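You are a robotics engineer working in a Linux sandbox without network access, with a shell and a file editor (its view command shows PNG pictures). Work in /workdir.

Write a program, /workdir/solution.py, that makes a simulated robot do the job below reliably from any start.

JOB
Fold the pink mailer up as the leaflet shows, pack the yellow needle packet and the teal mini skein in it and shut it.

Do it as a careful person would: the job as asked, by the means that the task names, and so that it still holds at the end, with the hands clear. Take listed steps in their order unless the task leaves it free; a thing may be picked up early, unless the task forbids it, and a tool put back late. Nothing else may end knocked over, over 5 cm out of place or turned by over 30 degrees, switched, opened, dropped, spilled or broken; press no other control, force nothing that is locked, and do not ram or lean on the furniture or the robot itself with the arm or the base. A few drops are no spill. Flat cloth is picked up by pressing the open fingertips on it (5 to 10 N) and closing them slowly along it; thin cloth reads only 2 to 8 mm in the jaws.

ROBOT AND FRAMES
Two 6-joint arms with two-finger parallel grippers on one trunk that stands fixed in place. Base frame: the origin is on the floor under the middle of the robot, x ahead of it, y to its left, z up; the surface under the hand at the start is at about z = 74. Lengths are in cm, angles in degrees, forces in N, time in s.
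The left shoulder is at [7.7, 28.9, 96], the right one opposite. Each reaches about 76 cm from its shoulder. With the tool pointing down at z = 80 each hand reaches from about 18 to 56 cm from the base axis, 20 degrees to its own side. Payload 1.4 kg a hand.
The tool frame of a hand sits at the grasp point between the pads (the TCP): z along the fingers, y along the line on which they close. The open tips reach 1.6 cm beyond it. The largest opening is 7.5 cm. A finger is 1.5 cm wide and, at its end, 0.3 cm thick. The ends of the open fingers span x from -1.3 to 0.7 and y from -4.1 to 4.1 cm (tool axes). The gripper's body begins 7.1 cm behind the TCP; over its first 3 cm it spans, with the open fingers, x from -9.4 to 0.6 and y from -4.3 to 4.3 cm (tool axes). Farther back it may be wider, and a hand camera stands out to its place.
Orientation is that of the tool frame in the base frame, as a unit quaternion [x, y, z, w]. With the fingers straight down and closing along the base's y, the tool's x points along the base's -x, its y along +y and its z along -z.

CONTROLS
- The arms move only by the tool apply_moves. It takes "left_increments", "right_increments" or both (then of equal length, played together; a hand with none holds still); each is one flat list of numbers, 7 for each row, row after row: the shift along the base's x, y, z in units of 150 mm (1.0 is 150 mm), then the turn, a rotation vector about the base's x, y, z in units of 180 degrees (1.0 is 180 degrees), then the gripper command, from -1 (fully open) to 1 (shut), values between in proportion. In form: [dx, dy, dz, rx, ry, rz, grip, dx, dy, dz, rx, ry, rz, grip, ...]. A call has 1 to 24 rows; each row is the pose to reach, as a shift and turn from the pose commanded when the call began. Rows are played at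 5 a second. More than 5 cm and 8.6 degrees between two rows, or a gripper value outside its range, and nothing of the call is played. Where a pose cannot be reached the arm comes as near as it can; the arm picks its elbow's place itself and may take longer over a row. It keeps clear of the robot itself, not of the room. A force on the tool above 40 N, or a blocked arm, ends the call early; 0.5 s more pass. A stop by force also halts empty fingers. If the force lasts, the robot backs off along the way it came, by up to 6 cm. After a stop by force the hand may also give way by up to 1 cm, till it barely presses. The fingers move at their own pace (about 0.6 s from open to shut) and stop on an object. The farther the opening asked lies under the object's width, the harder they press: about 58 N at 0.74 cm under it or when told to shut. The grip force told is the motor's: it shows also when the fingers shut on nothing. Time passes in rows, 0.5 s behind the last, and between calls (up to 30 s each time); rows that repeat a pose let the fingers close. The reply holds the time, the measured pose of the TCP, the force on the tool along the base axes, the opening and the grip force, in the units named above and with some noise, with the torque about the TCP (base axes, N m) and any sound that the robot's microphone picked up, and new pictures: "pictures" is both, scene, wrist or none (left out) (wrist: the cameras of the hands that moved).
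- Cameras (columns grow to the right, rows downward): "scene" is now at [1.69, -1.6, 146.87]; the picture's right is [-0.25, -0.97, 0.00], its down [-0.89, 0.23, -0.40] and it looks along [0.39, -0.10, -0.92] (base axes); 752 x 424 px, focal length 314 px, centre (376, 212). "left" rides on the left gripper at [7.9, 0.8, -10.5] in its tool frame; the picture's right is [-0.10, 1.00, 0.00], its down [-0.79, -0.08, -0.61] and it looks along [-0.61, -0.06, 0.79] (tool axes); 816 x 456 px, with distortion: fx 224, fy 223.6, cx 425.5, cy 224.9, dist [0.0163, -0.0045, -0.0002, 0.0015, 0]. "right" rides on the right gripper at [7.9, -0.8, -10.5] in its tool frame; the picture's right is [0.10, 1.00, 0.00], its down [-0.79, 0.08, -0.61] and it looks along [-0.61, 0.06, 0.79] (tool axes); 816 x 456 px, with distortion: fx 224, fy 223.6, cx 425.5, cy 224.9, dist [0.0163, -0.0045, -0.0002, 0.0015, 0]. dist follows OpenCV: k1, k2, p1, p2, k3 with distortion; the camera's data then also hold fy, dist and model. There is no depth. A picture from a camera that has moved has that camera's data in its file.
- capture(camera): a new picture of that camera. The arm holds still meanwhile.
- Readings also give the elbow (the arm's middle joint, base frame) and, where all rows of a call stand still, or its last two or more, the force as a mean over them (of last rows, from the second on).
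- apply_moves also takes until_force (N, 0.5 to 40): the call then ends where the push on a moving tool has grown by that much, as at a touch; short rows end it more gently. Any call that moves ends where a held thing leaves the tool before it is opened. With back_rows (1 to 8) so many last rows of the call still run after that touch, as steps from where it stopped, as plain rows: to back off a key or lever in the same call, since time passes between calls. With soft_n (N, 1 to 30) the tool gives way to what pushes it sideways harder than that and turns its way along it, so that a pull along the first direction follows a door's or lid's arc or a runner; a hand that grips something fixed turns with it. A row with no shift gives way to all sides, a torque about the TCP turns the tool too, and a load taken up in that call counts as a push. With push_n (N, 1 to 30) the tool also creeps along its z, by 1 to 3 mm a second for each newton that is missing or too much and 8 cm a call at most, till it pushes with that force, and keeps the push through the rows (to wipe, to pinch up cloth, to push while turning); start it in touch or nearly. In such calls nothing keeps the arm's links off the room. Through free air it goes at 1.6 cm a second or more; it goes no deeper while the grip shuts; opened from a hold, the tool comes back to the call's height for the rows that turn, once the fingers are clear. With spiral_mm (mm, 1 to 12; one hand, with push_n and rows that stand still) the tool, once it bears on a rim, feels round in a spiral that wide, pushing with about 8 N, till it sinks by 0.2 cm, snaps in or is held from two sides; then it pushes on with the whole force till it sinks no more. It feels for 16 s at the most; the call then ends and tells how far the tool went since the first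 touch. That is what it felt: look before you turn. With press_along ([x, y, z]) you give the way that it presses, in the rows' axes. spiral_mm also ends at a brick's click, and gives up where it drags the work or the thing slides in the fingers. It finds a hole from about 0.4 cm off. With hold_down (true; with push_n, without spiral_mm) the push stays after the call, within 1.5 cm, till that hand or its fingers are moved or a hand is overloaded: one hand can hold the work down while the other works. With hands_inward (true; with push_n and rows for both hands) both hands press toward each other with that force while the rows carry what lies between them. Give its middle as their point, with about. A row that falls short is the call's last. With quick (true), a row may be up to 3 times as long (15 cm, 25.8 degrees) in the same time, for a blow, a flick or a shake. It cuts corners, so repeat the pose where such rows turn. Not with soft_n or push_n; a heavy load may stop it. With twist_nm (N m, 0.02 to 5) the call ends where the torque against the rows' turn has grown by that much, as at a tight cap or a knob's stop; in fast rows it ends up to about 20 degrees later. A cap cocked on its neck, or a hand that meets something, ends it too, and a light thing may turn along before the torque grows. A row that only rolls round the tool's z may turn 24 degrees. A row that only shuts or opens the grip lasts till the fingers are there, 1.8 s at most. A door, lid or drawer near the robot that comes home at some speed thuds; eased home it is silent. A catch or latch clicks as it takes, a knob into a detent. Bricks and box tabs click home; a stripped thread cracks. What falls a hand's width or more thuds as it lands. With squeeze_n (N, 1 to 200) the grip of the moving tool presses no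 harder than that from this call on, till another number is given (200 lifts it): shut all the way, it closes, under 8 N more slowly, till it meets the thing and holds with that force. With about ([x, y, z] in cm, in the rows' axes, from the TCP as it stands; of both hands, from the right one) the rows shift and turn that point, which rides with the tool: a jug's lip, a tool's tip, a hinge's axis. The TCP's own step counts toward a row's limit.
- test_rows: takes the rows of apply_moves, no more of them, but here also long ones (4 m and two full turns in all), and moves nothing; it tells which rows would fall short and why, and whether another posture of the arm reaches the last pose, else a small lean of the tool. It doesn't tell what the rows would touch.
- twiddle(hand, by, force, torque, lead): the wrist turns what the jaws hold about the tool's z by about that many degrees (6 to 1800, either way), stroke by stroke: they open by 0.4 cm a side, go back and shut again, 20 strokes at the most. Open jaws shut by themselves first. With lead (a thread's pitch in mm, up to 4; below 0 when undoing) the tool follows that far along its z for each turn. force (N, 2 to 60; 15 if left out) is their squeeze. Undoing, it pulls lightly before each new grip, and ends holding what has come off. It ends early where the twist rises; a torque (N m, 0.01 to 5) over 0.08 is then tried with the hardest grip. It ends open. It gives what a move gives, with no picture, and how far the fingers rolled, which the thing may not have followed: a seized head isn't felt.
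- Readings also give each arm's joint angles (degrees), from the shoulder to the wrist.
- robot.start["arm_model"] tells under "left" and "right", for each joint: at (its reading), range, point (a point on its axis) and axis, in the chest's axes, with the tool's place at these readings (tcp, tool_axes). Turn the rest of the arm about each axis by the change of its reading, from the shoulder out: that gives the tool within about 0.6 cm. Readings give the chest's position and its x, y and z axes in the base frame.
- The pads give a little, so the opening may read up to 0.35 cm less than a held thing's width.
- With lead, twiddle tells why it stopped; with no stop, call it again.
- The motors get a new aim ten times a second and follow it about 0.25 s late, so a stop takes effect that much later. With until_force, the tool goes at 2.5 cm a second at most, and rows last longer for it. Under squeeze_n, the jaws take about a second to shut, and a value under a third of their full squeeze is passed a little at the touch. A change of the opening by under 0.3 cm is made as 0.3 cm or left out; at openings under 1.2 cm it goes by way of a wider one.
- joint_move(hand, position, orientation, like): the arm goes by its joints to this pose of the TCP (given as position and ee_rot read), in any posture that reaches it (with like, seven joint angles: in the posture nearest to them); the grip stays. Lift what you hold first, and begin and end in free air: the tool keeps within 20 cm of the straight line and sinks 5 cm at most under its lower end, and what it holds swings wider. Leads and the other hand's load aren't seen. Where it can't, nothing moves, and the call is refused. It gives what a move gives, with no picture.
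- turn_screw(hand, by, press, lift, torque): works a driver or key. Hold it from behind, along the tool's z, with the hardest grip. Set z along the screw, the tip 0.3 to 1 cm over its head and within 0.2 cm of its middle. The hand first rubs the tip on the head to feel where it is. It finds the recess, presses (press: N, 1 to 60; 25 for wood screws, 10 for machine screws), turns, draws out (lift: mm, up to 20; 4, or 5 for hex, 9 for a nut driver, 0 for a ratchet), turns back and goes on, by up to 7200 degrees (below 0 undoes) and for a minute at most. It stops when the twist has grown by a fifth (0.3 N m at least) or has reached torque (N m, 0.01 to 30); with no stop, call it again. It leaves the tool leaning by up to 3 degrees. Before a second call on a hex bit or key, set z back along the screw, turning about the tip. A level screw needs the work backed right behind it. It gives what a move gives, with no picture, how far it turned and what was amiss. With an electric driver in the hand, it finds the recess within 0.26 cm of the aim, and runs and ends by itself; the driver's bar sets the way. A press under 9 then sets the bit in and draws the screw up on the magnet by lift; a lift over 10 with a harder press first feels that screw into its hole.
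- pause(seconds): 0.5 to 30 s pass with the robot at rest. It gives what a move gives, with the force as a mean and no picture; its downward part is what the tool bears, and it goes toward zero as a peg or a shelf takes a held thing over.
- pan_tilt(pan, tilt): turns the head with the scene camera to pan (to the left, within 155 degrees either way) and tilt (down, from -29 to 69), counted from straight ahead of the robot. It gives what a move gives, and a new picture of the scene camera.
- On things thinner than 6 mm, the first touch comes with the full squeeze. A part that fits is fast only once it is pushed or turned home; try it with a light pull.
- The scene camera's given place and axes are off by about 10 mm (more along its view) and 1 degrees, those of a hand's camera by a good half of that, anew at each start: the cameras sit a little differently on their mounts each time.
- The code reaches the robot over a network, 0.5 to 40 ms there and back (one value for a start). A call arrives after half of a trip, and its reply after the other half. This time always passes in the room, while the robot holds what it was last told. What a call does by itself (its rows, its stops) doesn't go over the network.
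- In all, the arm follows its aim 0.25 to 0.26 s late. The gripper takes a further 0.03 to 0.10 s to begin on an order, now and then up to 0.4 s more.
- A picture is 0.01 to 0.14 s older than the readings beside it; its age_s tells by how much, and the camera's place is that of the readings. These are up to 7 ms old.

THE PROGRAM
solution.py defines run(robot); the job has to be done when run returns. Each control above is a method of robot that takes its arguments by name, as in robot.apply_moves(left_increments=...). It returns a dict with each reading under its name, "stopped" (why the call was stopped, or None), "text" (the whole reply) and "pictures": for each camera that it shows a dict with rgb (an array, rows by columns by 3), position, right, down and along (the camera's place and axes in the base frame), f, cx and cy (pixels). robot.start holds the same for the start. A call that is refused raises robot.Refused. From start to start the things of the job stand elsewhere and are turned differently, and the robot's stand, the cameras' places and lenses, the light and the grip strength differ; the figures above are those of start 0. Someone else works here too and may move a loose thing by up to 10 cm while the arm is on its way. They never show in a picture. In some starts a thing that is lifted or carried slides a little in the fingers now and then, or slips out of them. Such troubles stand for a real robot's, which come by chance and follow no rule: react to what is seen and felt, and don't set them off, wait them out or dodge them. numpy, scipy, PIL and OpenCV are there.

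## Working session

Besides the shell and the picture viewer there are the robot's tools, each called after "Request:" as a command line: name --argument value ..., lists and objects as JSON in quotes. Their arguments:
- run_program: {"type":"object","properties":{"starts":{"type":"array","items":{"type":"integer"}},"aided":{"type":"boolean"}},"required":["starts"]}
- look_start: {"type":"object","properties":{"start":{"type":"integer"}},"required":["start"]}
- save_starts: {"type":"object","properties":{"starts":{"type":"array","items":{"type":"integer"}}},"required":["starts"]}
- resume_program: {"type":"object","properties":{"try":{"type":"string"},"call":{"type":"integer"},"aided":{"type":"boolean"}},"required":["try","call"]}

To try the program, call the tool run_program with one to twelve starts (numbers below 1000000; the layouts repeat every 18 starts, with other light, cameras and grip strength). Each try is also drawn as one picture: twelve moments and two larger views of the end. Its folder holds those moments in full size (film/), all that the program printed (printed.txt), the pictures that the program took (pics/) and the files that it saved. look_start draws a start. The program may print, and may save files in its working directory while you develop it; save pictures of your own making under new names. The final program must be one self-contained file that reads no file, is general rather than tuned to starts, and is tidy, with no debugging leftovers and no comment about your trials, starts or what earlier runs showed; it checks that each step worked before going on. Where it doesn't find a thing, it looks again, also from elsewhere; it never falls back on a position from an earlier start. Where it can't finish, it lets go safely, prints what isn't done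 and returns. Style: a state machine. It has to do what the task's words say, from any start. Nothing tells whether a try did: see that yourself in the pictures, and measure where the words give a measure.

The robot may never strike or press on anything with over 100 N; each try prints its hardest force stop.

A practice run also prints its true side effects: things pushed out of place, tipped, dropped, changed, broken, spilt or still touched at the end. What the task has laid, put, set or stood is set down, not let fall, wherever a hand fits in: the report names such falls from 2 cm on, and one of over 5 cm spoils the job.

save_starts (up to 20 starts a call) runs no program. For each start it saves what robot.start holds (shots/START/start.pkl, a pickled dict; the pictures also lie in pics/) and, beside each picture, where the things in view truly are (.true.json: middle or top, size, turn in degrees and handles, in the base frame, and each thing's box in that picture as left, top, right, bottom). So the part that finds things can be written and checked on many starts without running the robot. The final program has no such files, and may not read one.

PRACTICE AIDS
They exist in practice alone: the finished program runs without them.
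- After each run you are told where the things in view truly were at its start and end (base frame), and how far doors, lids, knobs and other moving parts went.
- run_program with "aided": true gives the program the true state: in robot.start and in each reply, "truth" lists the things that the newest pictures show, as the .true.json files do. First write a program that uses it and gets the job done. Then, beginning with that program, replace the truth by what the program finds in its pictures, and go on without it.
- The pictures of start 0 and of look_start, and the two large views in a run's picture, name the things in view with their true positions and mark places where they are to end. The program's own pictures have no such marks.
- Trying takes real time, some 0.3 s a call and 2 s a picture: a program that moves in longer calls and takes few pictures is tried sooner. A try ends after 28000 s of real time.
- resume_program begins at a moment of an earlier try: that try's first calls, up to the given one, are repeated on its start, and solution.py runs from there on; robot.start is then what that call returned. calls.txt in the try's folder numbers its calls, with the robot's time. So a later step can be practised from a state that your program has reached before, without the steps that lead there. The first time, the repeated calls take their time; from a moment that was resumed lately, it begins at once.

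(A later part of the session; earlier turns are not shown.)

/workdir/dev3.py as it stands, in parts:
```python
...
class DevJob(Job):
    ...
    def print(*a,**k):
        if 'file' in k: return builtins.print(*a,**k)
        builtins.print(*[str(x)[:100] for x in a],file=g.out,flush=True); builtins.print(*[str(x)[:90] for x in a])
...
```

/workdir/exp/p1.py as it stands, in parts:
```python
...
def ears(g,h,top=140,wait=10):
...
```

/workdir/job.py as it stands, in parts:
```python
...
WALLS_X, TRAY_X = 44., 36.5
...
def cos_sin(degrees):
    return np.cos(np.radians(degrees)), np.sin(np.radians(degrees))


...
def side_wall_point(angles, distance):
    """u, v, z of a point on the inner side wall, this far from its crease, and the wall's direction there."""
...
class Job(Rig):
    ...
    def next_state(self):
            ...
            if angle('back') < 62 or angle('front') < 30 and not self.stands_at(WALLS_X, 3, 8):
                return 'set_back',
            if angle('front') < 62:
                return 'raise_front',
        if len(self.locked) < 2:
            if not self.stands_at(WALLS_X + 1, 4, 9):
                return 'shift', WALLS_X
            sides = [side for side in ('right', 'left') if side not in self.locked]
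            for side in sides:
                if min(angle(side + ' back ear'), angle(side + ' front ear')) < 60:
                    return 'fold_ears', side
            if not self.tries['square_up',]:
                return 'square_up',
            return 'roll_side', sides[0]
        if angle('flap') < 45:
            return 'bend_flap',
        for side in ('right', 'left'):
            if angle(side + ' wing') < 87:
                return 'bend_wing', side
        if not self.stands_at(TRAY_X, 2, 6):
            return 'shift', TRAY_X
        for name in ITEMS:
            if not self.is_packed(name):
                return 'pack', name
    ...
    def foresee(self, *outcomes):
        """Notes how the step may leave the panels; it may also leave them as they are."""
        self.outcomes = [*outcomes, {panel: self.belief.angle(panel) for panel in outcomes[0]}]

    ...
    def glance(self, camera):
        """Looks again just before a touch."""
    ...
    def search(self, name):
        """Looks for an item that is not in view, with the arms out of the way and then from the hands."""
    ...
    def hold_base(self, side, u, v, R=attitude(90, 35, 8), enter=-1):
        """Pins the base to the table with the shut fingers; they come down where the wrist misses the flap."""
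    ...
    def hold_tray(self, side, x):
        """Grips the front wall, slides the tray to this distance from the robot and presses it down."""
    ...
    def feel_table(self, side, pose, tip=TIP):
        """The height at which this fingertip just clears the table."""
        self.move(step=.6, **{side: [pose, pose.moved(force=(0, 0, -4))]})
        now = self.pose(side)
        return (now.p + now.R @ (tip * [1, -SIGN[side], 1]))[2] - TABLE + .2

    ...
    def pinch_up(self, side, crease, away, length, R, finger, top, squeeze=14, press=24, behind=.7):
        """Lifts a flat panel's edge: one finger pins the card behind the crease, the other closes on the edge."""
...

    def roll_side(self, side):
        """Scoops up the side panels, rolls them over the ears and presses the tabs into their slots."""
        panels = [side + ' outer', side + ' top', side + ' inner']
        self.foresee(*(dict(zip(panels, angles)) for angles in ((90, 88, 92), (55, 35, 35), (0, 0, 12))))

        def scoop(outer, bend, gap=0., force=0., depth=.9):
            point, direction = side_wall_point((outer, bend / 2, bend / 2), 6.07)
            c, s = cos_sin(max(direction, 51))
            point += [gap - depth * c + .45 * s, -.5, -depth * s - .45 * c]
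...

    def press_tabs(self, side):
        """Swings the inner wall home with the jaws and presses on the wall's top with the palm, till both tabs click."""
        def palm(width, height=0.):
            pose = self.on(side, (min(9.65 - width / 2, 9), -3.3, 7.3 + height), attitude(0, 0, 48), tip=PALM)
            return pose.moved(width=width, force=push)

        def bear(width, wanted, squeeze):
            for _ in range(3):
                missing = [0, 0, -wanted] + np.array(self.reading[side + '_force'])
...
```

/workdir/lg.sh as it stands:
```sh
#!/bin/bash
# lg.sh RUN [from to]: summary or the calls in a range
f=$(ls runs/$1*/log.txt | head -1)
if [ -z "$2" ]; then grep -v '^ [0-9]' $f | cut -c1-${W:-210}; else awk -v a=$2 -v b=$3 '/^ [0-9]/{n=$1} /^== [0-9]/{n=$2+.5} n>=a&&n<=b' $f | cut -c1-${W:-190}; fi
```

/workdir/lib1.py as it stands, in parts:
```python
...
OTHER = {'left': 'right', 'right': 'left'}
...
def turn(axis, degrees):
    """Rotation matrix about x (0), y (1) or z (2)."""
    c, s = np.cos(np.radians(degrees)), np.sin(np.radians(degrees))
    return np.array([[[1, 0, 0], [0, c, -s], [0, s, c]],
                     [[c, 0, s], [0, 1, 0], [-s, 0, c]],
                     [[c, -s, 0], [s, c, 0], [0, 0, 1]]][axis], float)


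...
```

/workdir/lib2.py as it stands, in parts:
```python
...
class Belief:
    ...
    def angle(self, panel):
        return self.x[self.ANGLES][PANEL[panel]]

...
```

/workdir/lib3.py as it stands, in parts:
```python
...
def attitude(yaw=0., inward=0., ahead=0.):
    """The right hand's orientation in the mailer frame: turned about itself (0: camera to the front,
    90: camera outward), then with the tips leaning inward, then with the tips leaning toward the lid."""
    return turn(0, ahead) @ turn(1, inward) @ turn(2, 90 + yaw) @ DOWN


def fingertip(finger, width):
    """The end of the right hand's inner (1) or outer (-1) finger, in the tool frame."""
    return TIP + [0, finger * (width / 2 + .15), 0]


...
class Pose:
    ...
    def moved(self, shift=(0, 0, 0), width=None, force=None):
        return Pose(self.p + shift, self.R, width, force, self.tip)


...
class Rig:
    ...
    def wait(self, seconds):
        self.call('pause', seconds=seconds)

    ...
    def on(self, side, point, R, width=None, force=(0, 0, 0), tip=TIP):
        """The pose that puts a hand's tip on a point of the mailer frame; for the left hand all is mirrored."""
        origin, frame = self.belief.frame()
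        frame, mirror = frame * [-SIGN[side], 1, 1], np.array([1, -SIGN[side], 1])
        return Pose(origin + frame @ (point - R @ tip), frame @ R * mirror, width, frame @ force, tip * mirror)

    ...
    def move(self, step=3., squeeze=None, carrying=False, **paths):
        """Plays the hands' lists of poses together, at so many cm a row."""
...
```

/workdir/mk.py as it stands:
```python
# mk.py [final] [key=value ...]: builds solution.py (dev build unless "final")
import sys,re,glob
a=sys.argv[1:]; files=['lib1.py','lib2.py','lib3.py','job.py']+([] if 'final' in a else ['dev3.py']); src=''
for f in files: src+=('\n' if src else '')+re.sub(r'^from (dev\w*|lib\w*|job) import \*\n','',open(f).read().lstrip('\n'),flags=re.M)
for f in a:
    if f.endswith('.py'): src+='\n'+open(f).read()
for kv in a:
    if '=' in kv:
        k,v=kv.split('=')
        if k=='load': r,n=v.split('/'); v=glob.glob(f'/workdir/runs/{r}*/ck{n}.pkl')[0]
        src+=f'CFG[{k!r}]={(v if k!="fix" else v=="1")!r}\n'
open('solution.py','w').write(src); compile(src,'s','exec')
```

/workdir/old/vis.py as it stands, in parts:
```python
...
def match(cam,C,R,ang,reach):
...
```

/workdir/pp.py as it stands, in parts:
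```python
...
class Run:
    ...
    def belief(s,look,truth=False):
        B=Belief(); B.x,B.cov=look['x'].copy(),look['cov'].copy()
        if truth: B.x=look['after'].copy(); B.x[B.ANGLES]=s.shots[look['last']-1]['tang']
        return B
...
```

```bash
cd /workdir && ./lg.sh 087_start40 255 275 | cut -c1-170
```

```text
 256 feel_table:2 R[23.8 -0.1 0. ] e[0.5 0.4 -0.8] f[-1 -2 1] w0.0 
 257 roll_side:30 R[20.2 -0.8 5.1] e[-0.2 -0.3 -0. ] f[1 2 -1] w0.0 RO=12 RT=6 RI=25 
 258 roll_side:31 R[8.8 -1.2 8.7] e[-0.1 -0.7 -0.4] f[1 -2 3] w7.5 RFE=89 RBE=89 RO=89 RI=23 
 259 roll_side:34 R[6.2 -0.7 4.9] e[0.1 -0.2 -0.2] f[-1 -1 5] w5.6 RFE=95 RBE=95 RO=91 RT=76 RI=57 
 260 roll_side:37 RFE=89 RBE=89 RO=88 RT=79 RI=60 
 261 roll_side:38 R[6.2 0.7 3.1] e[-0.2 -0.5 -0.2] f[-1 -1 1] w3.8 RT=78 RI=71 
 262 press_tabs:15 R[7.9 -3.9 7.7] e[0.1 -0.6 -0.2] f[0 -1 1] w3.5 RI=78 tab[599 92]
 263 press_tabs:16 R[9. -3.7 7.6] e[0. -0.4 -0. ] f[0 -2 4] w0.9 [44.6 0.6 -89. ] RO=90 RT=68 RI=112 tab[868 37]
 264 press_tabs:17 tab[868 37]
 265 press_tabs:20 R[9.1 -3.7 7.4] e[0.1 -0.4 0.1] f[2 -7 10] w0.9 tab[868 37]
 266 bear:4 R[9.1 -3.7 7.2] e[0.1 -0.4 -0.1] f[1 -7 23] w0.9 tab[868 36]
 267 bear:4 R[9.1 -3.8 7.1] e[0.1 -0.5 -0.2] f[1 -4 26] w0.9 tab[868 36]
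 268 press_tabs:23 tab[868 35]
 269 bear:4 R[9.3 -4.1 6.6] e[0.3 -0.8 -0.7] f[-1 -1 25] w1.2 RI=109 tab[854 35]
 270 bear:4 R[9.2 -4.3 6.4] e[0.2 -1. -0.9] f[-1 2 29] w1.2 tab[853 35]
 271 bear:4 R[9.2 -4.3 6.4] e[0.2 -1. -0.9] f[0 1 31] w1.2 tab[853 35]
 272 press_tabs:23 tab[854 35]
 273 bear:4 R[9.3 -4.3 6.4] e[0.3 -1. -0.9] f[0 1 32] w0.9 RI=110 tab[868 34]
 274 press_tabs:23 tab[868 34]
 275 bear:4 R[9.3 -4.3 6.4] e[0.3 -1. -0.9] f[-2 3 30] w0.9 RT=73 RI=108 tab[867 31]
```

```bash
cd /workdir && cat > pin.py <<'P'
import sys,re,glob
for d in [d for r in sys.argv[1:] for d in sorted(glob.glob(f'runs/{r}*'))]:
  print('#',d)
  st=None;cur=[];on=False
  for l in open(d+'/log.txt'):
    if l.startswith('=='): st=' '.join(l.split()[2:4]); continue
    m=re.match(r' (\d+) (\w+):(\d+) (.*)',l)
    if not m: continue
    if m[2]=='pinch_up' and not on: on=True; cur=[]; n=m[1]
    if on:
        if m[2] not in('pinch_up','bear_down'):
            print(n,st[:4]+st[10:11],' '.join(cur[2:])); on=False; continue
        f=re.search(r'e\[([^\]]*)\] f\[([^\]]*)\] w([\d.]+)',m[4])
        ang=re.findall(r'(?:RI|LI|RW|front)=(-?\d+)',m[4])
        cur.append((f"{m[2][0]}[{f[2].strip()}]" if f else '')+(f'a{ang[0]}' if ang else '')+('!' if 'limit' in l else ''))
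P
python3 pin.py 083 085 087 | grep -v -e lift -e rais
```

```text
# runs/083_start30
251 rollr b[4 -4 28] b[3 -4 26] p[3 -4 27] p[1 -2 26]a34  p[1 0 1]a16 p[1 1 -1]
304 rolll b[0 -1 26] p[-2 -3 27] p[1 -3 28]a35  p[-2 -1 3]a14 p[-1 1 0]
# runs/083_start32
262 rollr b[0 -3 25] p[4 -2 27] p[1 -2 27]a34  p[2 0 3]a14 p[0 -1 -1]
307 rolll b[1 0 25] b[-2 -1 24] p[-2 0 25] p[0 -2 27]a32 a34 p[-1 -1 1]a14 p[0 -1 -1]
# runs/083_start33
250 rollr b[1 -3 26] p[3 -4 26] p[-1 -3 28]a35  p[0 0 1]a14 p[1 0 -1]
297 rolll b[-1 -2 25] b[-2 -1 24] p[-4 -2 26] p[-1 -3 28]a32 a35 p[-1 -1 1]a14 p[-1 -1 -1]
# runs/083_start34
236 rollr b[2 -4 26] p[3 -4 28] p[1 -2 28]a34  p[0 1 0]a14 p[0 0 -1]
286 rolll b[-1 -2 26] p[-2 -2 25] p[0 -1 26]a34  p[-1 0 3]a13 p[1 1 -1]
# runs/083_start35
238 rollr b[-1 -4 27] b[-2 -4 26] b[2 -2 25] p[2 -3 26] p[-1 -4 27]a31 a34 p[0 -1 1]a11 p[0 1 0]a12
287 rolll b[0 -2 24] p[-2 -2 25] p[2 -3 29]a32 a35 p[-1 -1 1]a16 p[-1 0 -1]
# runs/085_start36
241 rollr b[-3 -4 26] b[1 -3 25] b[3 -3 27] p[3 -3 26]a1 p[0 -3 27]a32 a34 p[0 -2 4]a8 p[1 1 -1]a13
289 rolll b[0 -2 25] b[-3 -2 26] p[-3 -1 26]a1 p[1 -3 28]a34 a35 p[0 0 0]a13 p[0 0 -1]
# runs/085_start37
238 rollr b[1 -4 26] b[2 -2 26] p[2 -3 26]a1 p[-1 -3 28]a34 a35 p[1 -1 3]a15 p[-1 2 0]
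292 rolll b[-1 -4 26] p[-2 -4 26] p[0 -3 27]a35  p[-1 0 0]a14 p[-1 0 -1]
# runs/085_start38
279 rollr b[0 -2 24] p[4 -2 25] p[0 -2 27]a31 a35 p[0 2 2]a16 p[0 1 -1]
329 rolll b[3 -2 25] b[-2 -3 25] p[-3 -2 27] p[0 -3 28]a34  p[1 -3 7]a16 p[0 0 -1]
# runs/085_start39
253 rollr b[0 -3 26] b[3 -2 25] p[4 -3 25] p[0 -4 29]a31 a33 p[-1 1 1]a12 p[1 0 -1]
302 rolll b[0 -1 24] b[-2 -2 23] p[-3 -2 24] p[0 -2 26]a34  p[-2 0 0]a14 p[0 -1 -1]
# runs/087_start40
236 rollr b[0 -4 28] b[0 -4 27] b[3 -3 25] p[3 -3 26] p[0 -4 28]a34  p[0 -1 1]a16 p[0 0 -1]
289 rolll b[-1 -2 24] p[-2 -2 25] p[0 0 25]a34  p[-1 -2 0]a14 p[0 0 -1]
# runs/087_start42
234 rollr b[0 -3 25] p[3 -2 26] p[0 -2 29]a32 a34 p[1 -1 2]a9 p[0 1 -1]a13
279 rolll b[3 -2 25] b[-1 0 24] p[-2 -1 25]a1 p[0 -2 26]a34  p[1 1 0]a14 p[0 1 -1]
```

```bash
cd /workdir && python3 - <<'P'
s=open('job.py').read()
a=s.index("    def roll_side(self, side):"); b=s.index("    def press_tabs(self, side):")
new='''    def lift_edge(self, side):
        """Bends the edge of the side panels up, so that a fingertip gets under it."""
        self.foresee({side + ' inner': 13})
        self.pinch_up(side, (16.33, -2), (1, 0), 6.07, attitude(0, 0, 28), 1, 36, behind=.5)

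    def roll_side(self, side):
        """Raises the side panels, rolls them over the ears and presses the tabs into their slots."""
        self.foresee(*(dict(zip((side + ' outer', side + ' top', side + ' inner'), angles))
                       for angles in ((90, 88, 92), (50, 38, 65), (25, 10, 20), (0, 0, 12))))
        if self.locked:
            self.hold_tray(OTHER[side], WALLS_X)
        else:
            self.hold_base(OTHER[side], 3, .5)
        if self.belief.angle(side + ' outer') < 35:
            self.scoop_side(side)
        else:
            self.right_side_wall(side)
        self.move(step=.5, **{side: self.on_inner_wall(side, (90, 95, 30), 2.8, 18, 32, 5.6, 5, 1.5)})
        self.wait(6)
        self.move(step=.6, **{side: [self.on_inner_wall(side, (90, 95, 48), 3.3, 6, 36, 4.4, 3, 1, .6),
                                     self.on_inner_wall(side, (90, 92, 58), 3.8, 0, 38, 3.7, 2, 0, 1.2)]})
        self.press_tabs(side)

    def on_inner_wall(self, side, angles, distance, inward, ahead, width, force, pull=0., v=-.5):
        """The pose in which the inner fingertip pushes the inner side wall round, this far from its crease."""
        point, direction = side_wall_point(angles, distance)
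        c, s = cos_sin(direction)
        return self.on(side, point + [.35 * s, v, -.35 * c], turn(1, inward) @ attitude(0, 0, ahead), width,
                       (pull * c - force * s, 0, pull * s + force * c), fingertip(1, width))

    def scoop_side(self, side):
        """Slides a fingertip under the side panels, swings them up and bends them over the ears."""
        def scoop(outer, bend, gap=0., force=0., depth=.9):
            point, direction = side_wall_point((outer, bend / 2, bend / 2), 6.07)
            c, s = cos_sin(max(direction, 51))
            point += [gap - depth * c + .45 * s, -.5, -depth * s - .45 * c]
            point[2] = max(point[2], floor)
            return self.on(side, point, attitude(0, 52), 0, (-force * s, 0, force * c))

        floor, roll = .8, functools.partial(self.on_inner_wall, side)
        self.move(**{side: scoop(0, 12, 1.2).moved((0, 0, 4), 0)})
        self.glance(side)
        floor = self.feel_table(side, scoop(0, 12, 1.2))
        self.move(step=.5, **{side: [scoop(0, 8, 1), scoop(0, 10, 0, 1), scoop(5, 22, 0, 1.5), scoop(15, 26, 0, 1.5)]})
        self.move(step=.8, **{side: [
            scoop(25, 28, 0, 1.5, 1.1), roll((40, 14, 14), 4.6, 50, 10, 0, 1.5), roll((55, 8, 20), 3.8, 48, 20, 3.5, 2),
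            roll((70, 8, 20), 2.9, 46, 25, 7.5, 2.5, -1), roll((88, 8, 20), 2, 45, 28, 7.5, 3, -1)]})
        self.move(step=.5, **{side: [
            roll((90, 25, 22), 2.1, 42, 30, 7.5, 5, 1), roll((90, 50, 22), 2.3, 36, 30, 7.5, 5.5, 1.5),
            roll((90, 75, 24), 2.5, 28, 30, 6.6, 5.5, 1.5)]})

    def right_side_wall(self, side):
        """Pushes a side wall that has sprung back upright with the outer finger, and closes the other on its top."""
        def at(outer, force=0, out=0):
            (c, s), R = cos_sin(outer), turn(1, 45) @ attitude(0, 0, 28)
            point = np.array([9.33 + 4.9 * c + .3 * s, -.5, .15 + 4.9 * s - .3 * c]) - out * R[:, 2]
            return self.on(side, point, R, 7.5, (-force * s, 0, force * c), fingertip(-1, 7.5))

        start = self.belief.angle(side + ' outer') - 15
        self.move(**{side: at(start, out=6)})
        self.glance(side)
        self.move(step=1, **{side: [at(start)] + [at(outer, 2) for outer in np.linspace(start, 90, 5)[1:]]})
        self.move(step=.5, **{side: self.on_inner_wall(side, (90, 75, 24), 2.5, 28, 30, 3.8, 5.5, 1.5)})

'''
s=s[:a]+new+s[b:]
s=s.replace('''            for side in sides:
                if min(angle(side + ' back ear'), angle(side + ' front ear')) < 60:
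                    return 'fold_ears', side
            if not self.tries['square_up',]:
                return 'square_up',
            return 'roll_side', sides[0]
''','''            for side in sides:
                if min(angle(side + ' back ear'), angle(side + ' front ear')) < 60 and angle(side + ' outer') < 35:
                    return 'fold_ears', side
            if not self.tries['square_up',]:
                return 'square_up',
            flat = sum(angle(f'{sides[0]} {panel}') for panel in ('outer', 'top', 'inner')) < 7
            return 'lift_edge' if flat else 'roll_side', sides[0]
''')
s=s.replace('right_side_wall','push_side_upright')
open('job.py','w').write(s)
P
sed -n 1,30p lib1.py; sed -n 1,445p lib2.py
```

```text
import collections
import copy
import itertools
import re

import cv2
import numpy as np
from scipy.spatial.transform import Rotation as Rot

# ---------------------------------------------------------------- geometry

TABLE = 74.0
SIGN = {'left': 1, 'right': -1}
OTHER = {'left': 'right', 'right': 'left'}
DOWN = np.diag([-1., 1., -1.])
JOINT_LOW = np.array([-148., -88., 2., -88., 2., -118.])
JOINT_HIGH = np.array([173., 118., 175., 88., 178., 118.])


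def turn(axis, degrees):
    """Rotation matrix about x (0), y (1) or z (2)."""
    c, s = np.cos(np.radians(degrees)), np.sin(np.radians(degrees))
    return np.array([[[1, 0, 0], [0, c, -s], [0, s, c]],
                     [[c, 0, s], [0, 1, 0], [-s, 0, c]],
                     [[c, -s, 0], [s, c, 0], [0, 0, 1]]][axis], float)


def spin(vector):
    """Rotation matrix of a rotation vector in degrees."""
    return cv2.Rodrigues(np.radians(np.asarray(vector, float)))[0]
from lib1 import *

# ---------------------------------------------------------------- seeing

CAMERA_AT = {side: np.array([7.9, 0.8 * s, -10.45]) for side, s in SIGN.items()}
FINGER_ENDS = np.array([[0.55, 3.93, 1.6], [0.55, -3.93, 1.6]])
TABLE_TINT = np.array([.14, 0., .16])
ITEMS = {'skein': np.array([8.4, 3.3, 3.3]), 'packet': np.array([8.5, 2.4, 1.7])}
PLAN_X, PLAN_Y = np.meshgrid(np.arange(0, 90, .5), np.arange(-70, 70, .5), indexing='ij')


def pick(image, pixels):
    pixels = np.atleast_2d(pixels).astype('f4')
    flat = pixels.reshape(len(pixels), -1, 2)
    values = cv2.remap(image, flat[..., 0], flat[..., 1], cv2.INTER_LINEAR, borderMode=cv2.BORDER_REPLICATE)
    return values.reshape(pixels.shape[:-1] + image.shape[2:])


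def read_pose(reading, side):
    return np.array(reading[side + '_position'], float), Rot.from_quat(reading[side + '_ee_rot']).as_matrix()


def white_balance(rgb):
    """Channel gains that give the table, the bluest large surface in view, its usual tint."""
    pixels = cv2.resize(np.asarray(rgb), None, fx=.125, fy=.125, interpolation=cv2.INTER_AREA).reshape(-1, 3) + 1.
    pixels = pixels[pixels.min(1) > .45 * np.quantile(pixels[:, 1], .8)]
    tint = np.log(pixels / pixels[:, 1:2])
    lilac = tint[:, 2] + .3 * tint[:, 0]
    mode = tint[np.argsort(lilac)[int(.95 * len(lilac))]]
    for _ in range(6):
        mode = np.median(tint[abs(tint - mode).max(1) < .06], 0)
    return np.exp(TABLE_TINT - mode).astype('f4')


def climb(score, x, units, steps=(4, 2, 1, .5)):
    """Pattern search: moves x by multiples of the rows of units for as long as the score grows."""
    best = score(x)
    for step in steps:
        for _ in range(6):
            before = best
            for move in units * step:
                for trial in (x + move, x - move):
                    value = score(trial)
                    if value > best:
                        best, x = value, trial
                        break
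            if best == before:
                break
    return best, x


class View:
    """One picture, with its lens, the readings that go with it, and its pixels sorted by colour."""

    def __init__(self, camera, picture, reading, gains):
        self.camera, self.rgb = camera, np.asarray(picture['rgb'])
        self.position = np.array(picture['position'], float)
        self.axes = Rot.from_matrix(np.c_[picture['right'], picture['down'], picture['along']]).as_matrix()
        self.focal = np.array([picture['f'], picture.get('fy', picture['f'])], float)
        self.centre = np.array([picture['cx'], picture['cy']], float)
        self.dist = np.array(picture.get('dist', np.zeros(5)), float)
        self.joints = {side: inverse(side, *read_pose(reading, side)) for side in SIGN}
        self.widths = {side: reading[side + '_grip_width'] for side in SIGN}
        if camera in SIGN:
            self.mount = read_pose(reading, camera)[1].T @ self.axes
        self.smooth = cv2.GaussianBlur(self.rgb.astype('f4') * gains, (0, 0), 0.7)
        red, green, blue = cv2.split(self.smooth)
        self.pink = red - 1.05 * blue - np.maximum(green - blue, 0)
        self.redness = np.log((red + 4) / (green + 4))
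        red, green, blue = cv2.split(cv2.GaussianBlur(self.smooth, (0, 0), 0.8) + 1)
        warm, cool, lit = np.log(red / green), np.log(blue / green), np.maximum(red, green) > 22
        self.colours = {'card': lit & (warm > .25) & (cool > -.16) & (warm - cool > .2),
                        'table': lit & (warm > .05) & (warm < .27) & (cool > .085) & (cool < .28),
                        'skein': lit & (warm < -.3) & (cool > -.3) & (cool < .15),
                        'packet': lit & (warm > .08) & (warm < .4) & (cool < -.4)}
        self.evidence = {}

    def project(self, points, eye, axes):
        local = (points - eye) @ axes
        depth = np.maximum(local[..., 2], 1e-3)
        x, y = np.clip(local[..., 0] / depth, -2.6, 2.6), np.clip(local[..., 1] / depth, -2.6, 2.6)
        k1, k2, p1, p2, k3 = self.dist
        r = x * x + y * y
        gain = 1 + r * (k1 + r * (k2 + r * k3))
        bent = [x * gain + 2 * p1 * x * y + p2 * (r + 2 * x * x), y * gain + p1 * (r + 2 * y * y) + 2 * p2 * x * y]
        return np.stack(bent, -1) * self.focal + self.centre

    def sees(self, points, eye, axes, border=4):
        local, pixels = (points - eye) @ axes, self.project(points, eye, axes)
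        size = np.array(self.rgb.shape[1::-1])
        ahead = (local[..., 2] > 2) & (np.linalg.norm(local[..., :2], axis=-1) < 2.4 * local[..., 2])
        return ahead & np.all((pixels > border) & (pixels < size - 1 - border), -1)

    def silhouette(self, polygons, eye, axes):
        """The mask, at half size, that these polygons in space cover."""
        pixels = self.project(np.concatenate(polygons), eye, axes)
        pixels = np.round((pixels - .5) * 4).astype(np.int32)
        mask, first = np.zeros(np.array(self.rgb.shape[:2]) // 2, np.uint8), 0
        for polygon in polygons:
            cv2.fillPoly(mask, [pixels[first:first + len(polygon)]], 1, shift=3)
            first += len(polygon)
        return mask

    def support(self, colour, polygons, eye, axes, middle):
        """How well a thing of this shape covers its colour and spares the background, in square cm."""
        if colour not in self.evidence:
            against = self.colours['table'] | self.colours['card']
            weight = np.where(self.colours[colour], 1, np.where(against, -1, -.4 * (self.smooth[..., 1] > 70)))
            self.evidence[colour] = cv2.resize(weight.astype('f4'), None, fx=.5, fy=.5, interpolation=cv2.INTER_AREA)
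        mask = self.silhouette(polygons, eye, axes)
        covered = cv2.mean(self.evidence[colour], mask)[0] * cv2.countNonZero(mask)
        return covered * (2 * np.linalg.norm(middle - eye) / self.focal[0]) ** 2

    def plan(self, mask, eye, axes, height=0.):
        """A mask as seen from straight above, on the grid PLAN_X, PLAN_Y, if all lay this high over the table."""
        points = np.stack([PLAN_X, PLAN_Y, np.full(PLAN_X.shape, TABLE + height)], -1)
        return pick(mask.astype('f4'), self.project(points, eye, axes)) * self.sees(points, eye, axes, 1)


def item_faces(name, place):
    """Polygons that together cover the item, lying at x, y with a yaw: a box's faces, or a barrel's sections."""
    if name == 'skein':
        section = np.array([(x, r * s, 0) for s in (1, -1) for x, r in ((-1, .6), (-.4, 1), (.4, 1), (1, .6))[::s]])
        faces = [section @ turn(0, angle) for angle in range(0, 180, 30)]
    else:
        ring = np.array([[-1, -1], [1, -1], [1, 1], [-1, 1]])
        faces = [np.insert(ring, axis, sign, 1) for axis in range(3) for sign in (-1, 1)]
    middle = np.array([place[0], place[1], TABLE + ITEMS[name][2] / 2])
    return [middle + (face * ITEMS[name] / 2) @ turn(2, place[2]).T for face in faces]


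def item_support(name, place, sights):
    faces = item_faces(name, place)
    return sum(view.support(name, faces, eye, axes, faces[0][0]) for view, eye, axes in sights)


def find_item(name, sights):
    """The item's x, y and yaw from (view, eye, axes) triples; None if no view shows it."""
    places = []
    for view, eye, axes in sights:
        plan = view.plan(view.colours[name], eye, axes, ITEMS[name][2] / 2)
        peak = np.unravel_index(cv2.GaussianBlur(plan, (0, 0), 5).argmax(), plan.shape)
        blob = (plan > .5) & (np.hypot(PLAN_X - PLAN_X[peak], PLAN_Y - PLAN_Y[peak]) < 9)
        if blob.sum() > 1.3 * ITEMS[name][0] * ITEMS[name][1]:
            places += [np.array([PLAN_X[blob].mean(), PLAN_Y[blob].mean(), yaw]) for yaw in range(-90, 90, 15)]
    if not places:
        return None

    def score(place):
        return item_support(name, place, sights)

    x, y, yaw = climb(score, max(places, key=score), np.diag([.2, .2, 2.]))[1]
    return np.array([x, y, (yaw + 90) % 180 - 90])


def best_offset(score, response, steps):
    """Where along each line the response peaks, nearest to where the score is highest."""
    row, k = np.arange(len(score)), np.clip(score.argmax(1), 1, len(steps) - 2)
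    for _ in range(3):
        k = k + (response[row, k + 1] > response[row, k]) - 1 * (response[row, k - 1] > response[row, k])
        k = np.clip(k, 1, len(steps) - 2)
    a, b, c = response[row, k - 1], response[row, k], response[row, k + 1]
    return steps[k] + .5 * np.clip((a - c) / (2 * np.minimum(a - 2 * b + c, -1e-6)), -1, 1)


def seek_border(view, pixels, normal, scale, reach):
    """Along each normal, the nearest place where pink gives way to a lit background; and whether there is one."""
    steps = np.arange(-reach - 3, reach + 3.1, .5)
    line = pixels[:, None] + steps[None, :, None] * normal[:, None]
    pink, red = pick(view.pink, line), pick(view.smooth, line)[:, :-12, 0]
    drop, inside, outside, steps = pink[:, 4:-8] - pink[:, 8:-4], pink[:, :-12], pink[:, 12:], steps[6:-6]
    edge = (inside > .18 * red) & (outside < .5 * inside) & (inside > 12)
    score = np.where(edge, drop / np.maximum(inside, 10), 0) * np.exp(-.5 * (steps / reach) ** 2)
    found = pixels + best_offset(score, drop, steps)[:, None] * normal
    blue = pick(view.smooth, found[:, None] + np.c_[0 * scale - 3, 4 + .5 * scale][..., None] * normal[:, None])[..., 2]
    return found, (score.max(1) > .25) & (blue[:, 1] > .85 * blue[:, 0])


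def seek_cut(view, pixels, normal, scale, reach):
    """Along each normal, the nearest pale line with pink on both sides; and whether there is one."""
    steps, along = np.arange(-reach, reach + .1, .5), normal[:, ::-1] * [1, -1] * scale[:, None]
    line, aside = pixels[:, None] + steps[None, :, None] * normal[:, None], (normal.T * (2 + .2 * scale)).T[:, None]
    first, middle, second = (np.mean([pick(view.redness, line + k * aside + shift * along[:, None])
                                      for shift in (-.3, -.15, 0, .15, .3)], 0) for k in (-1, 0, 1))
    around = np.minimum(first, second)
    score = np.where(around > .26, 1 - middle / np.maximum(around, .26), 0) * np.exp(-.5 * (steps / reach) ** 2)
    return pixels + best_offset(score, -middle, steps)[:, None] * normal, score.max(1) > .2


def match_outline(view, eye, axes, angles, reach):
    """Pairs outline points with edges in the picture: rim indices, which are cut faces, pixels, normals."""
    points, middle, outward, face = rim_points(eye, angles)
    folded, sight, rows = fold(angles), unit(eye - middle), []
    free = np.isinf(cast(eye, middle + .45 * outward, *folded)).all(0)
    bare = RIM_CUT & (np.sum(sight * outward, 1) > .3) & (cast(eye, middle + .15 * outward, *folded).min(0) > .99)
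    for cut, where, wanted, seek in ((False, points, free, seek_border), (True, middle, bare & ~free, seek_cut)):
        i = np.flatnonzero(wanted & view.sees(where, eye, axes))
        if len(i):
            pixels = view.project(where[i], eye, axes)
            along = view.project(where[i] + .05 * np.cross(face[i], outward[i]), eye, axes) - pixels
            normal = unit(np.c_[along[:, 1], -along[:, 0]])
            normal[np.sum(normal * (view.project(where[i] + .05 * outward[i], eye, axes) - pixels), 1) < 0] *= -1
            found, keep = seek(view, pixels, normal, view.focal[0] / ((where[i] - eye) @ axes)[:, 2], reach)
            rows += list(np.c_[i, np.full(len(i), cut), found, normal][keep])
    rows = np.reshape(rows, (-1, 6))
    return rows[:, 0].astype(int), rows[:, 1:2] > 0, rows[:, 2:4], rows[:, 4:]


def find_finger_ends(views):
    """Pixels of the two open fingers' ends: they stay dark while the background changes between views."""
    view = views[0]
    bright = np.sort([v.rgb.mean(2) for v in views], 0)[round(.8 * (len(views) - 1))].astype('f4')
    ends = []
    for guess in view.project(FINGER_ENDS, CAMERA_AT[view.camera], view.mount):
        x, y = guess.astype(int) - 30
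        patch = cv2.resize(bright[y:y + 80, x:x + 60], None, fx=4, fy=4, interpolation=cv2.INTER_CUBIC)
        level = cv2.threshold(np.clip(patch, 0, 255).astype('u1'), 0, 1, cv2.THRESH_OTSU)[0]
        for _ in range(2):
            labels = cv2.connectedComponents((patch < level).astype('u1'))[1]
            rows, columns = np.nonzero(labels == np.bincount(labels[-1][labels[-1] > 0], minlength=2).argmax())
            top = rows.min()
            middle = columns[rows < top + 10].mean()
            above = patch[max(top - 24, 0):max(top - 12, 1), max(int(middle) - 10, 0):int(middle) + 10]
            level = (np.median(patch[rows, columns][rows < top + 60]) + np.median(above)) / 2
        ends.append([x + (middle + .5) / 4 - .5, y + top / 4 - .5])
    return np.array(ends)


class Belief:
    """Kalman estimate of the arms' joint offsets, the cameras' mounts, and the mailer's pose and fold angles."""

    OFFSETS = {'left': slice(0, 6), 'right': slice(6, 12)}
    MOUNT = {'left': slice(12, 18), 'right': slice(18, 24), 'scene': slice(24, 30)}
    SHIFT = {'left': slice(30, 33), 'right': slice(33, 36)}
    POSE, ANGLES = slice(36, 42), slice(42, 42 + len(PANELS))
    BACKLASH = np.array([.1, .12, .1, .15, .2, .3])

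    def __init__(self):
        self.x = np.zeros(self.ANGLES.stop)
        self.x[self.POSE] = [40, 0, TABLE, 0, 0, -90]
        spread = ([1.2, 1, 1, 3, 3, 3] * 2 + [.5] * 12 + [1, 1, 1.5, 1, 1, 1]
                  + [.5] * 6 + [20, 20, .05, .05, .05, 90] + [.02] * len(PANELS))
        link = np.eye(len(self.x))
        for side, s in SIGN.items():
            p, _, points, axes = chain(side, inverse(side, np.array([35, 10 * s, 85.]), DOWN))
            link[self.SHIFT[side], self.OFFSETS[side]] = -np.radians(np.cross(axes, p - points)).T
        self.cov = link @ np.diag(np.square(spread)) @ link.T

    def reset(self, k, value, spread):
        self.x[k], self.cov[k, :], self.cov[:, k] = value, 0, 0
        self.cov[k, k] = spread ** 2

    def expect(self, panel, angle, spread):
        self.reset(self.ANGLES.start + PANEL[panel], angle, spread)

    def place(self, x, y, yaw, spread, spread_yaw):
        for k, value, s in ((0, x, spread), (1, y, spread), (5, yaw, spread_yaw)):
            self.reset(self.POSE.start + k, value, s)

    def loosen(self, spread, spread_yaw):
        for k, s in ((0, spread), (1, spread), (5, spread_yaw)):
            self.cov[self.POSE.start + k, self.POSE.start + k] += s ** 2

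    def unsettle(self, spread):
        """Allows for a small change in the panels that have been bent and are not locked."""
        for k in range(self.ANGLES.start, self.ANGLES.stop):
            if self.cov[k, k] > .01:
                self.cov[k, k] += spread ** 2

    def angle(self, panel):
        return self.x[self.ANGLES][PANEL[panel]]

    def spread(self, panel):
        return np.sqrt(np.diag(self.cov)[self.ANGLES][PANEL[panel]])

    def frame(self, x=None):
        pose = (self.x if x is None else x)[self.POSE]
        return pose[:3].copy(), spin([pose[3], pose[4], 0]) @ turn(2, pose[5])

    def camera(self, view, x=None, lash=np.zeros(6)):
        """The camera's true place and axes in the base frame."""
        x = self.x if x is None else x
        mount = x[self.MOUNT[view.camera]]
        if view.camera == 'scene':
            return view.position + view.axes @ (mount[:3] + .1 * lash[:3]), view.axes @ spin(mount[3:] + .1 * lash[3:])
        p, R = forward(view.camera, view.joints[view.camera] + x[self.OFFSETS[view.camera]] + lash)
        p = p + x[self.SHIFT[view.camera]]
        return p + R @ (CAMERA_AT[view.camera] + mount[:3]), R @ spin(mount[3:]) @ view.mount

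    def eye(self, view, x=None, lash=np.zeros(6)):
        """The camera's place and axes in the mailer frame."""
        (origin, frame), (p, R) = self.frame(x), self.camera(view, x, lash)
        return frame.T @ (p - origin), frame.T @ R

    def learn_finger_ends(self, views):
        view, seen = views[0], find_finger_ends(views).ravel()
        k = self.MOUNT[view.camera]

        def predict(mount):
            return view.project(FINGER_ENDS, CAMERA_AT[view.camera] + mount[:3], spin(mount[3:]) @ view.mount).ravel()

        x = self.x.copy()
        for _ in range(3):
            slope = np.zeros((4, len(x)))
            slope[:, k] = np.array([(predict(x[k] + 1e-3 * e) - predict(x[k])) / 1e-3 for e in np.eye(6)]).T
            gain = self.cov @ slope.T @ np.linalg.inv(slope @ self.cov @ slope.T + .6 ** 2 * np.eye(4))
            x = self.x + gain @ (seen - predict(x[k]) + slope @ (x - self.x))
        self.x, self.cov = x, self.cov - gain @ slope @ self.cov

    def linearise(self, view, x, lash, i, cut, found, normal):
        """Distances of the matched edges from the predicted outline, and their slopes over state and backlash."""
        eye, axes = self.eye(view, x, lash)
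        angles = x[self.ANGLES]

        def outline(angles):
            return np.where(cut, *rim_points(eye, angles, i)[1::-1])

        def miss(points, eye, axes):
            return np.sum((view.project(points, eye, axes) - found) * normal, 1)

        points = outline(angles)
        error, full = miss(points, eye, axes), np.r_[x, lash]
        slope = np.zeros((len(i), len(full)))
        used = np.r_[self.MOUNT[view.camera], self.POSE, len(x):len(full)]
        if view.camera in SIGN:
            used = np.r_[used, self.OFFSETS[view.camera], self.SHIFT[view.camera]]
        for k, step in zip(used, 1e-3 * np.eye(len(full))[used]):
            moved = full + step
            slope[:, k] = (miss(points, *self.eye(view, moved[:-6], moved[-6:])) - error) / 1e-3
        for k in np.flatnonzero(np.diag(self.cov)[self.ANGLES] > .01):
            bent = outline(angles + 1e-2 * np.eye(len(angles))[k])
            slope[:, self.ANGLES.start + k] = np.clip((miss(bent, eye, axes) - error) / 1e-2, -20, 20)
        return error, slope

    def fit(self, views, reaches, start=None):
        """Fits the outline in the views: state, covariance, and the number of edge points that agree."""
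        n = len(self.x)
        prior = np.diag(np.r_[np.zeros(n), np.tile(self.BACKLASH ** -2, len(views))])
        prior[:n, :n] = np.linalg.inv(self.cov)
        mean = np.r_[self.x, np.zeros(6 * len(views))]
        state = mean.copy()
        if start is not None:
            state[:n] = start
        for reach in reaches:
            slots = [np.r_[:n, n + 6 * j:n + 6 * j + 6] for j in range(len(views))]
            matches = [match_outline(view, *self.eye(view, state[:n], state[slot[n:]]), state[self.ANGLES], reach)
                       for view, slot in zip(views, slots)]
            scale = max(.6, reach / 4)
            for _ in range(2):
                info, pull, agree = prior.copy(), prior @ (state - mean), 0
                for view, slot, match in zip(views, slots, matches):
                    if len(match[0]):
                        error, slope = self.linearise(view, state[:n], state[slot[n:]], *match)
                        weight = (1 + (error / scale) ** 2) ** -2 / (2 * scale) ** 2
                        info[np.ix_(slot, slot)] += slope.T @ (slope * weight[:, None])
                        pull[slot] += slope.T @ (weight * error)
                        agree += int(np.sum(abs(error) < 1.2))
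                state = state - np.linalg.solve(info, pull)
        return state[:n], np.linalg.inv(info)[:n, :n], agree

    def update(self, views, reaches=(8, 5, 3, 3), start=None):
        for side in SIGN:
            for block, spread in ((self.SHIFT[side], .04), (self.OFFSETS[side], .03)):
                self.cov[block, block] += spread ** 2 * np.eye(block.stop - block.start)
        self.x, self.cov, agree = self.fit(views, reaches, start)
        return agree

    def polygons(self, x=None):
        """The panels' outlines in the base frame."""
        origin, frame = self.frame(x)
        return [origin + corners @ frame.T for corners in panel_corners((self.x if x is None else x)[self.ANGLES])]

    def misfit(self, view, x=None):
        """The share of the mailer's silhouette that shows table, or that card next to it sticks out by."""
        mask = view.silhouette(self.polygons(x), *self.camera(view, x))
        inner, outer, around = (cv2.morphologyEx(mask, kind, np.ones((size, size), 'u1')) > 0 for kind, size in
                                ((cv2.MORPH_ERODE, 3), (cv2.MORPH_DILATE, 3), (cv2.MORPH_DILATE, 13)))
        table, card = (view.colours[colour][:2 * len(mask):2, :2 * len(mask.T):2] for colour in ('table', 'card'))
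        if np.sum(card & inner) < .1 * inner.sum():
            return 1.
        return (np.sum(table & inner) + np.sum(card & around & ~outer)) / max(inner.sum(), 1)

    def locate(self, view):
        """Searches the whole table for the mailer as it is thought to be folded."""
        eye, axes = self.camera(view)
        seen = view.plan(view.colours['card'], eye, axes) - view.plan(view.colours['table'], eye, axes)
        seen = cv2.copyMakeBorder(seen, 50, 50, 50, 50, cv2.BORDER_CONSTANT)
        trial, best = self.x.copy(), (-np.inf,)
        trial[self.POSE][:2] = 40, 0
        for yaw in range(-180, 180, 5):
            trial[self.POSE][5] = yaw
            mask = cv2.resize(view.silhouette(self.polygons(trial), eye, axes), None, fx=2, fy=2)
            _, value, _, (column, row) = cv2.minMaxLoc(cv2.matchTemplate(seen, view.plan(mask, eye, axes), cv2.TM_CCORR))
            best = max(best, (value, 40 + (row - 50) / 2, (column - 50) / 2, wrap(yaw + 90) - 90))
        self.place(*best[1:], 1, 3)

    def aim_cameras(self, views):
        """The estimate moved, within its spread, to where the silhouettes in these views fit best."""
        def sights(x):
            return [self.eye(view, x) for view in views]

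        now = sights(self.x)
        slope = np.array([np.concatenate([np.r_[moved[0] - eye, 20 * np.radians(between(axes, moved[1]))]
                                          for (eye, axes), moved in zip(now, sights(self.x + step))])
                          for step in 1e-3 * np.eye(len(self.x))]).T / 1e-3
        variance, directions = np.linalg.eigh(slope @ self.cov @ slope.T)
        units = (self.cov @ slope.T @ directions[:, -9:] / np.sqrt(variance[-9:])).T[::-1]

        def score(z):
            x = self.x + z @ units
            polygons, middle = self.polygons(x), self.frame(x)[0]
            return sum(view.support('card', polygons, *self.camera(view, x), middle) for view in views) - z @ z

        return self.x + climb(score, np.zeros(len(units)), np.eye(len(units)), (1, .5, .25, .12))[1] @ units

    def calibrate(self, views):
        """Learns a hand's and its camera's errors from its views of the flat blank; tells whether all then fit."""
        self.learn_finger_ends(views)
        return self.update(views, (12, 8, 5, 3, 3), self.aim_cameras(views)) > 80 * len(views)

    def fit_silhouette(self, views, outcome):
        """Takes on an outcome (panel: angle) and adjusts it and the pose to the views; tells how well it fits."""
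        cameras, middle = [self.camera(view) for view in views], self.frame()[0]
        expected, free = self.x.copy(), [self.ANGLES.start + PANEL[panel] for panel in outcome]
        expected[free] = list(outcome.values())

        def score(x):
            polygons = self.polygons(x)
            return (sum(view.support('card', polygons, *camera, middle) for view, camera in zip(views, cameras))
                    - .15 * np.sum(abs(x - expected)[free]))

        units = np.eye(len(expected))[[*(self.POSE.start + np.array([0, 1, 5])), *free]]
        value, x = climb(score, expected, units * np.c_[[.25, .25, 1] + [3] * len(free)])
        self.place(*x[self.POSE][[0, 1, 5]], .5, 1.5)
        for panel in outcome:
            self.expect(panel, x[self.ANGLES][PANEL[panel]], 4)
        return value

    def choose(self, views, outcomes):
        """Takes on the outcome that silhouettes and edges bear out best."""
        trials = [copy.deepcopy(self) for _ in outcomes]
        values = np.array([trial.fit_silhouette(views, outcome) for trial, outcome in zip(trials, outcomes)])
        for k in np.flatnonzero(values > values.max() - 60):
            values[k] += trials[k].update(views, (12, 8, 5, 3, 3))
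        self.x, self.cov = trials[values.argmax()].x, trials[values.argmax()].cov
```

```bash
cd /workdir && sed -i 's/^import itertools$/import functools\nimport itertools/' lib1.py && cat dry.py | head -40 && ls runs/084*/ && grep "^==" runs/084_start35/log.txt | cut -c1-200 && python3 mk.py fix=0 until=bend_flap load=084_start35/279
```

```text
# dry run with an ideal robot: reach, keep-out, crashes
import pickle,json,glob,sys
from job import *
np.set_printoptions(precision=1,suppress=True,linewidth=200)
class Fake:
    class Refused(Exception): pass
    def __init__(s,st):
        s.start=st; s.r={k:v for k,v in st.items() if k.startswith(('left','right'))}; s.r.update(text='',stopped=None); s.n=0; s.rows=0
    def apply_moves(s,**a):
        s.n+=1
        for h in SIGN:
            if h+'_increments' in a:
                rows=np.reshape(a[h+'_increments'],(-1,7)); p,R=read_pose(s.r,h); assert len(rows)<=24
                s.r[h+'_position']=p+15*rows[-1,:3]; s.r[h+'_ee_rot']=Rot.from_matrix(spin(180*rows[-1,3:6])@R).as_quat(); s.r[h+'_grip_width']=max(2.3,(1-rows[-1,6])*3.75)
        s.rows+=len(rows)
        return dict(s.r,text='click click')
    def pause(s,**a): s.n+=1; return dict(s.r)
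    pan_tilt=pause
class Dry(Job):
    def view(s,c): return None
    def glance(s,side): pass
    def explore(s):
        s.move_aside(); s.table=(PLAN_X>s.edge)&(PLAN_X<75)&(abs(PLAN_Y)<55); s.near_edge=s.edge; s.flat_x=s.fx; s.belief.place(*s.T['mailer'],1,1)
    def calibrate(s):
        s.belief.calibrate=lambda *a:True; Job.calibrate(s); s.items={n:np.array(s.T[n]) for n in ITEMS}
    def review(s):
        for k,v in s.outcomes[0].items():
            if not(k.endswith('wing') and s.belief.angle(k)>80): s.belief.expect(k,v,1)
    def miss(s,side): return np.zeros(3)
    def load_on_other_finger(s,side): return 0
    def bear_down(s,side,pose,force): s.move(**{side:pose.moved(force=(0,0,-force))}); return 0
    def take(s,name,grasp):
        import job; p=s.items[name].copy(); job.find_item=lambda *a:p.copy(); s.belief.camera=lambda v:(0,0); return Job.take(s,name,grasp)
    def pack(s,name): Job.pack(s,name); s.items[name]=np.r_[s.belief.frame()[0][0],3 if name=='skein' else -3,0]
    def command(s,side,pose):
        q=s.joints_for(side,pose); c=pose.p+HAND_CORNERS@pose.R.T; low=c[c[:,2]<87]
        d=s.stat; 
        if q is not None:
            m=np.r_[q-JOINT_LOW,JOINT_HIGH-q]; d['margin']=min(d['margin'],(round(m.min()),side[0],int(m.argmin()))); d['elbow']=min(d['elbow'],round(q[2]))
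        if len(low): d['x']=min(d['x'],round(low[:,0].min(),1))
calls.txt
ck237.pkl
ck279.pkl
ck304.pkl
ck329.pkl
data.pkl
film
film.png
log.txt
pics
printed.txt
solution.py
== 237 roll_side right [ 44.5   0.8 -89. ] front=81 back=92 flap=-1 RFE=86 RBE=82 RW=17 LFE=85 LBE=83 t=491
== 279 roll_side right [ 44.5   0.8 -88. ] front=81 back=82 RFE=86 RBE=82 RO=50 RT=38 RI=69 RW=17 LFE=85 LBE=82 t=600
== 304 roll_side right [ 45.    0.9 -86. ] front=81 back=82 RFE=86 RBE=82 RO=50 RT=21 RI=68 RW=17 LFE=85 LBE=82 t=650
== end 329 [ 45.7   1.3 -83. ] base=0 front=81 back=82 lid=-1 flap=-1 RFE=86 RBE=82 RO=50 RT=4 RI=71 RW=18 LFE=85 LBE=82 LO=0 LT=-0 LI=-0 LW=0 t=700 cpu=6
```

Request:
resume_program --try "084_start35" --call 279 --aided true

```text
start 35: the program ran to its end; ended at 821 s after 106 calls; force stops 0; side effects: none; picture: runs/088_start35/film.png
truly, at the start (base frame, cm): pink mailer middle [39.5, 3.2, 74.1], turned -134.0 degrees; yellow needle packet middle [32.9, -31.3, 74.8], turned -143.0 degrees; pink mailer inside top [39.8, 2.9, 74.3], turned -134.0 degrees; teal mini skein middle [43.0, 35.7, 75.7], turned -33.0 degrees; pink mailer right wall top middle [28.4, -8.4, 74.1], turned to 0.0 degrees (shut 90.0, open 0.0); pink mailer right inner wall middle [26.1, -10.8, 74.1], turned to 0.0 degrees (shut 90.0, open 0.0); pink mailer right outer wall middle [30.8, -5.9, 74.1], turned to -0.0 degrees (shut 90.0, open 0.0); pink mailer right front ear middle [25.0, 1.0, 74.1], turned to -0.0 degrees (shut 90.0, open 0.0); pink mailer front wall middle [33.0, 9.4, 74.1], turned to 0.0 degrees (shut 90.0, open 0.0); pink mailer right back ear middle [37.9, -11.4, 74.1], turned to 0.0 degrees (shut 90.0, open 0.0); pink mailer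 left front ear middle [41.1, 17.7, 74.1], turned to -0.0 degrees (shut 90.0, open 0.0); pink mailer left outer wall middle [48.1, 12.2, 74.1], turned to -0.0 degrees (shut 90.0, open 0.0); pink mailer back wall middle [46.0, -3.1, 74.1], turned to -0.0 degrees (shut 90.0, open 0.0); pink mailer left wall top middle [50.6, 14.7, 74.1], turned to 0.0 degrees (shut 90.0, open 0.0); pink mailer right lid wing middle [45.2, -16.9, 74.1], turned to 0.0 degrees (shut 90.0, open 0.0); pink mailer left inner wall middle [52.9, 17.2, 74.1], turned to 0.0 degrees (shut 90.0, open 0.0)
truly, at the end (base frame, cm): pink mailer middle [43.6, 0.1, 74.1], turned -91.0 degrees; yellow needle packet middle [32.9, -31.3, 74.8], turned -143.0 degrees; pink mailer inside top [44.0, 0.1, 74.3], turned -91.0 degrees; teal mini skein middle [36.1, 38.0, 75.7], turned 3.0 degrees; pink mailer right lid wing middle [48.8, -10.4, 86.3], turned to 17.1 degrees (shut 90.0, open 0.0); pink mailer right wall top middle [43.5, -8.9, 80.5], turned to 89.7 degrees (shut 90.0, open 0.0); pink mailer left wall top middle [43.8, 9.1, 80.4], turned to 90.7 degrees (shut 90.0, open 0.0); pink mailer left lid wing middle [49.9, 10.5, 86.3], turned to 0.0 degrees (shut 90.0, open 0.0); pink mailer right outer wall middle [43.5, -9.3, 77.3], turned to 89.6 degrees (shut 90.0, open 0.0); pink mailer right inner wall middle [43.5, -8.5, 77.4], turned to 89.7 degrees (shut 90.0, open 0.0); pink mailer left outer wall middle [43.8, 9.5, 77.3], turned to 89.6 degrees (shut 90.0, open 0.0); pink mailer left inner wall middle [43.8, 8.7, 77.3], turned to 88.7 degrees (shut 90.0, open 0.0); pink mailer lid middle [49.7, 0.0, 86.2], turned to -0.2 degrees (shut 90.0, open 0.0); pink mailer front wall middle [37.7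, 0.2, 77.3], turned to 89.8 degrees (shut 90.0, open 0.0); pink mailer tuck flap middle [49.9, 0.0, 94.7], turned to -0.7 degrees (shut 90.0, open 0.0); pink mailer back wall middle [49.6, 0.0, 77.3], turned to 89.3 degrees (shut 90.0, open 0.0)
truly, parts that move: pink mailer right wall top turns from 90 (shut) to 0 (open) degrees: 0 at the start, 0 to 91 on the way, 89.7 at the end; pink mailer right inner wall turns from 90 (shut) to 0 (open) degrees: 0 at the start, 0 to 118.1 on the way, 89.7 at the end; pink mailer right outer wall turns from 90 (shut) to 0 (open) degrees: -0 at the start, -0.2 to 91.2 on the way, 89.6 at the end; pink mailer right front ear turns from 90 (shut) to 0 (open) degrees: -0 at the start, -0 to 96.2 on the way, 89.5 at the end; pink mailer front wall turns from 90 (shut) to 0 (open) degrees: 0 at the start, 0 to 89.9 on the way, 89.8 at the end; pink mailer right back ear turns from 90 (shut) to 0 (open) degrees: 0 at the start, 0 to 96.2 on the way, 89.5 at the end; pink mailer left front ear turns from 90 (shut) to 0 (open) degrees: -0 at the start, -0 to 89.8 on the way, 89.5 at the end; pink mailer left outer wall turns from 90 (shut) to 0 (open) degrees: -0 at the start, -0.2 to 90.3 on the way, 89.6 at the end
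```

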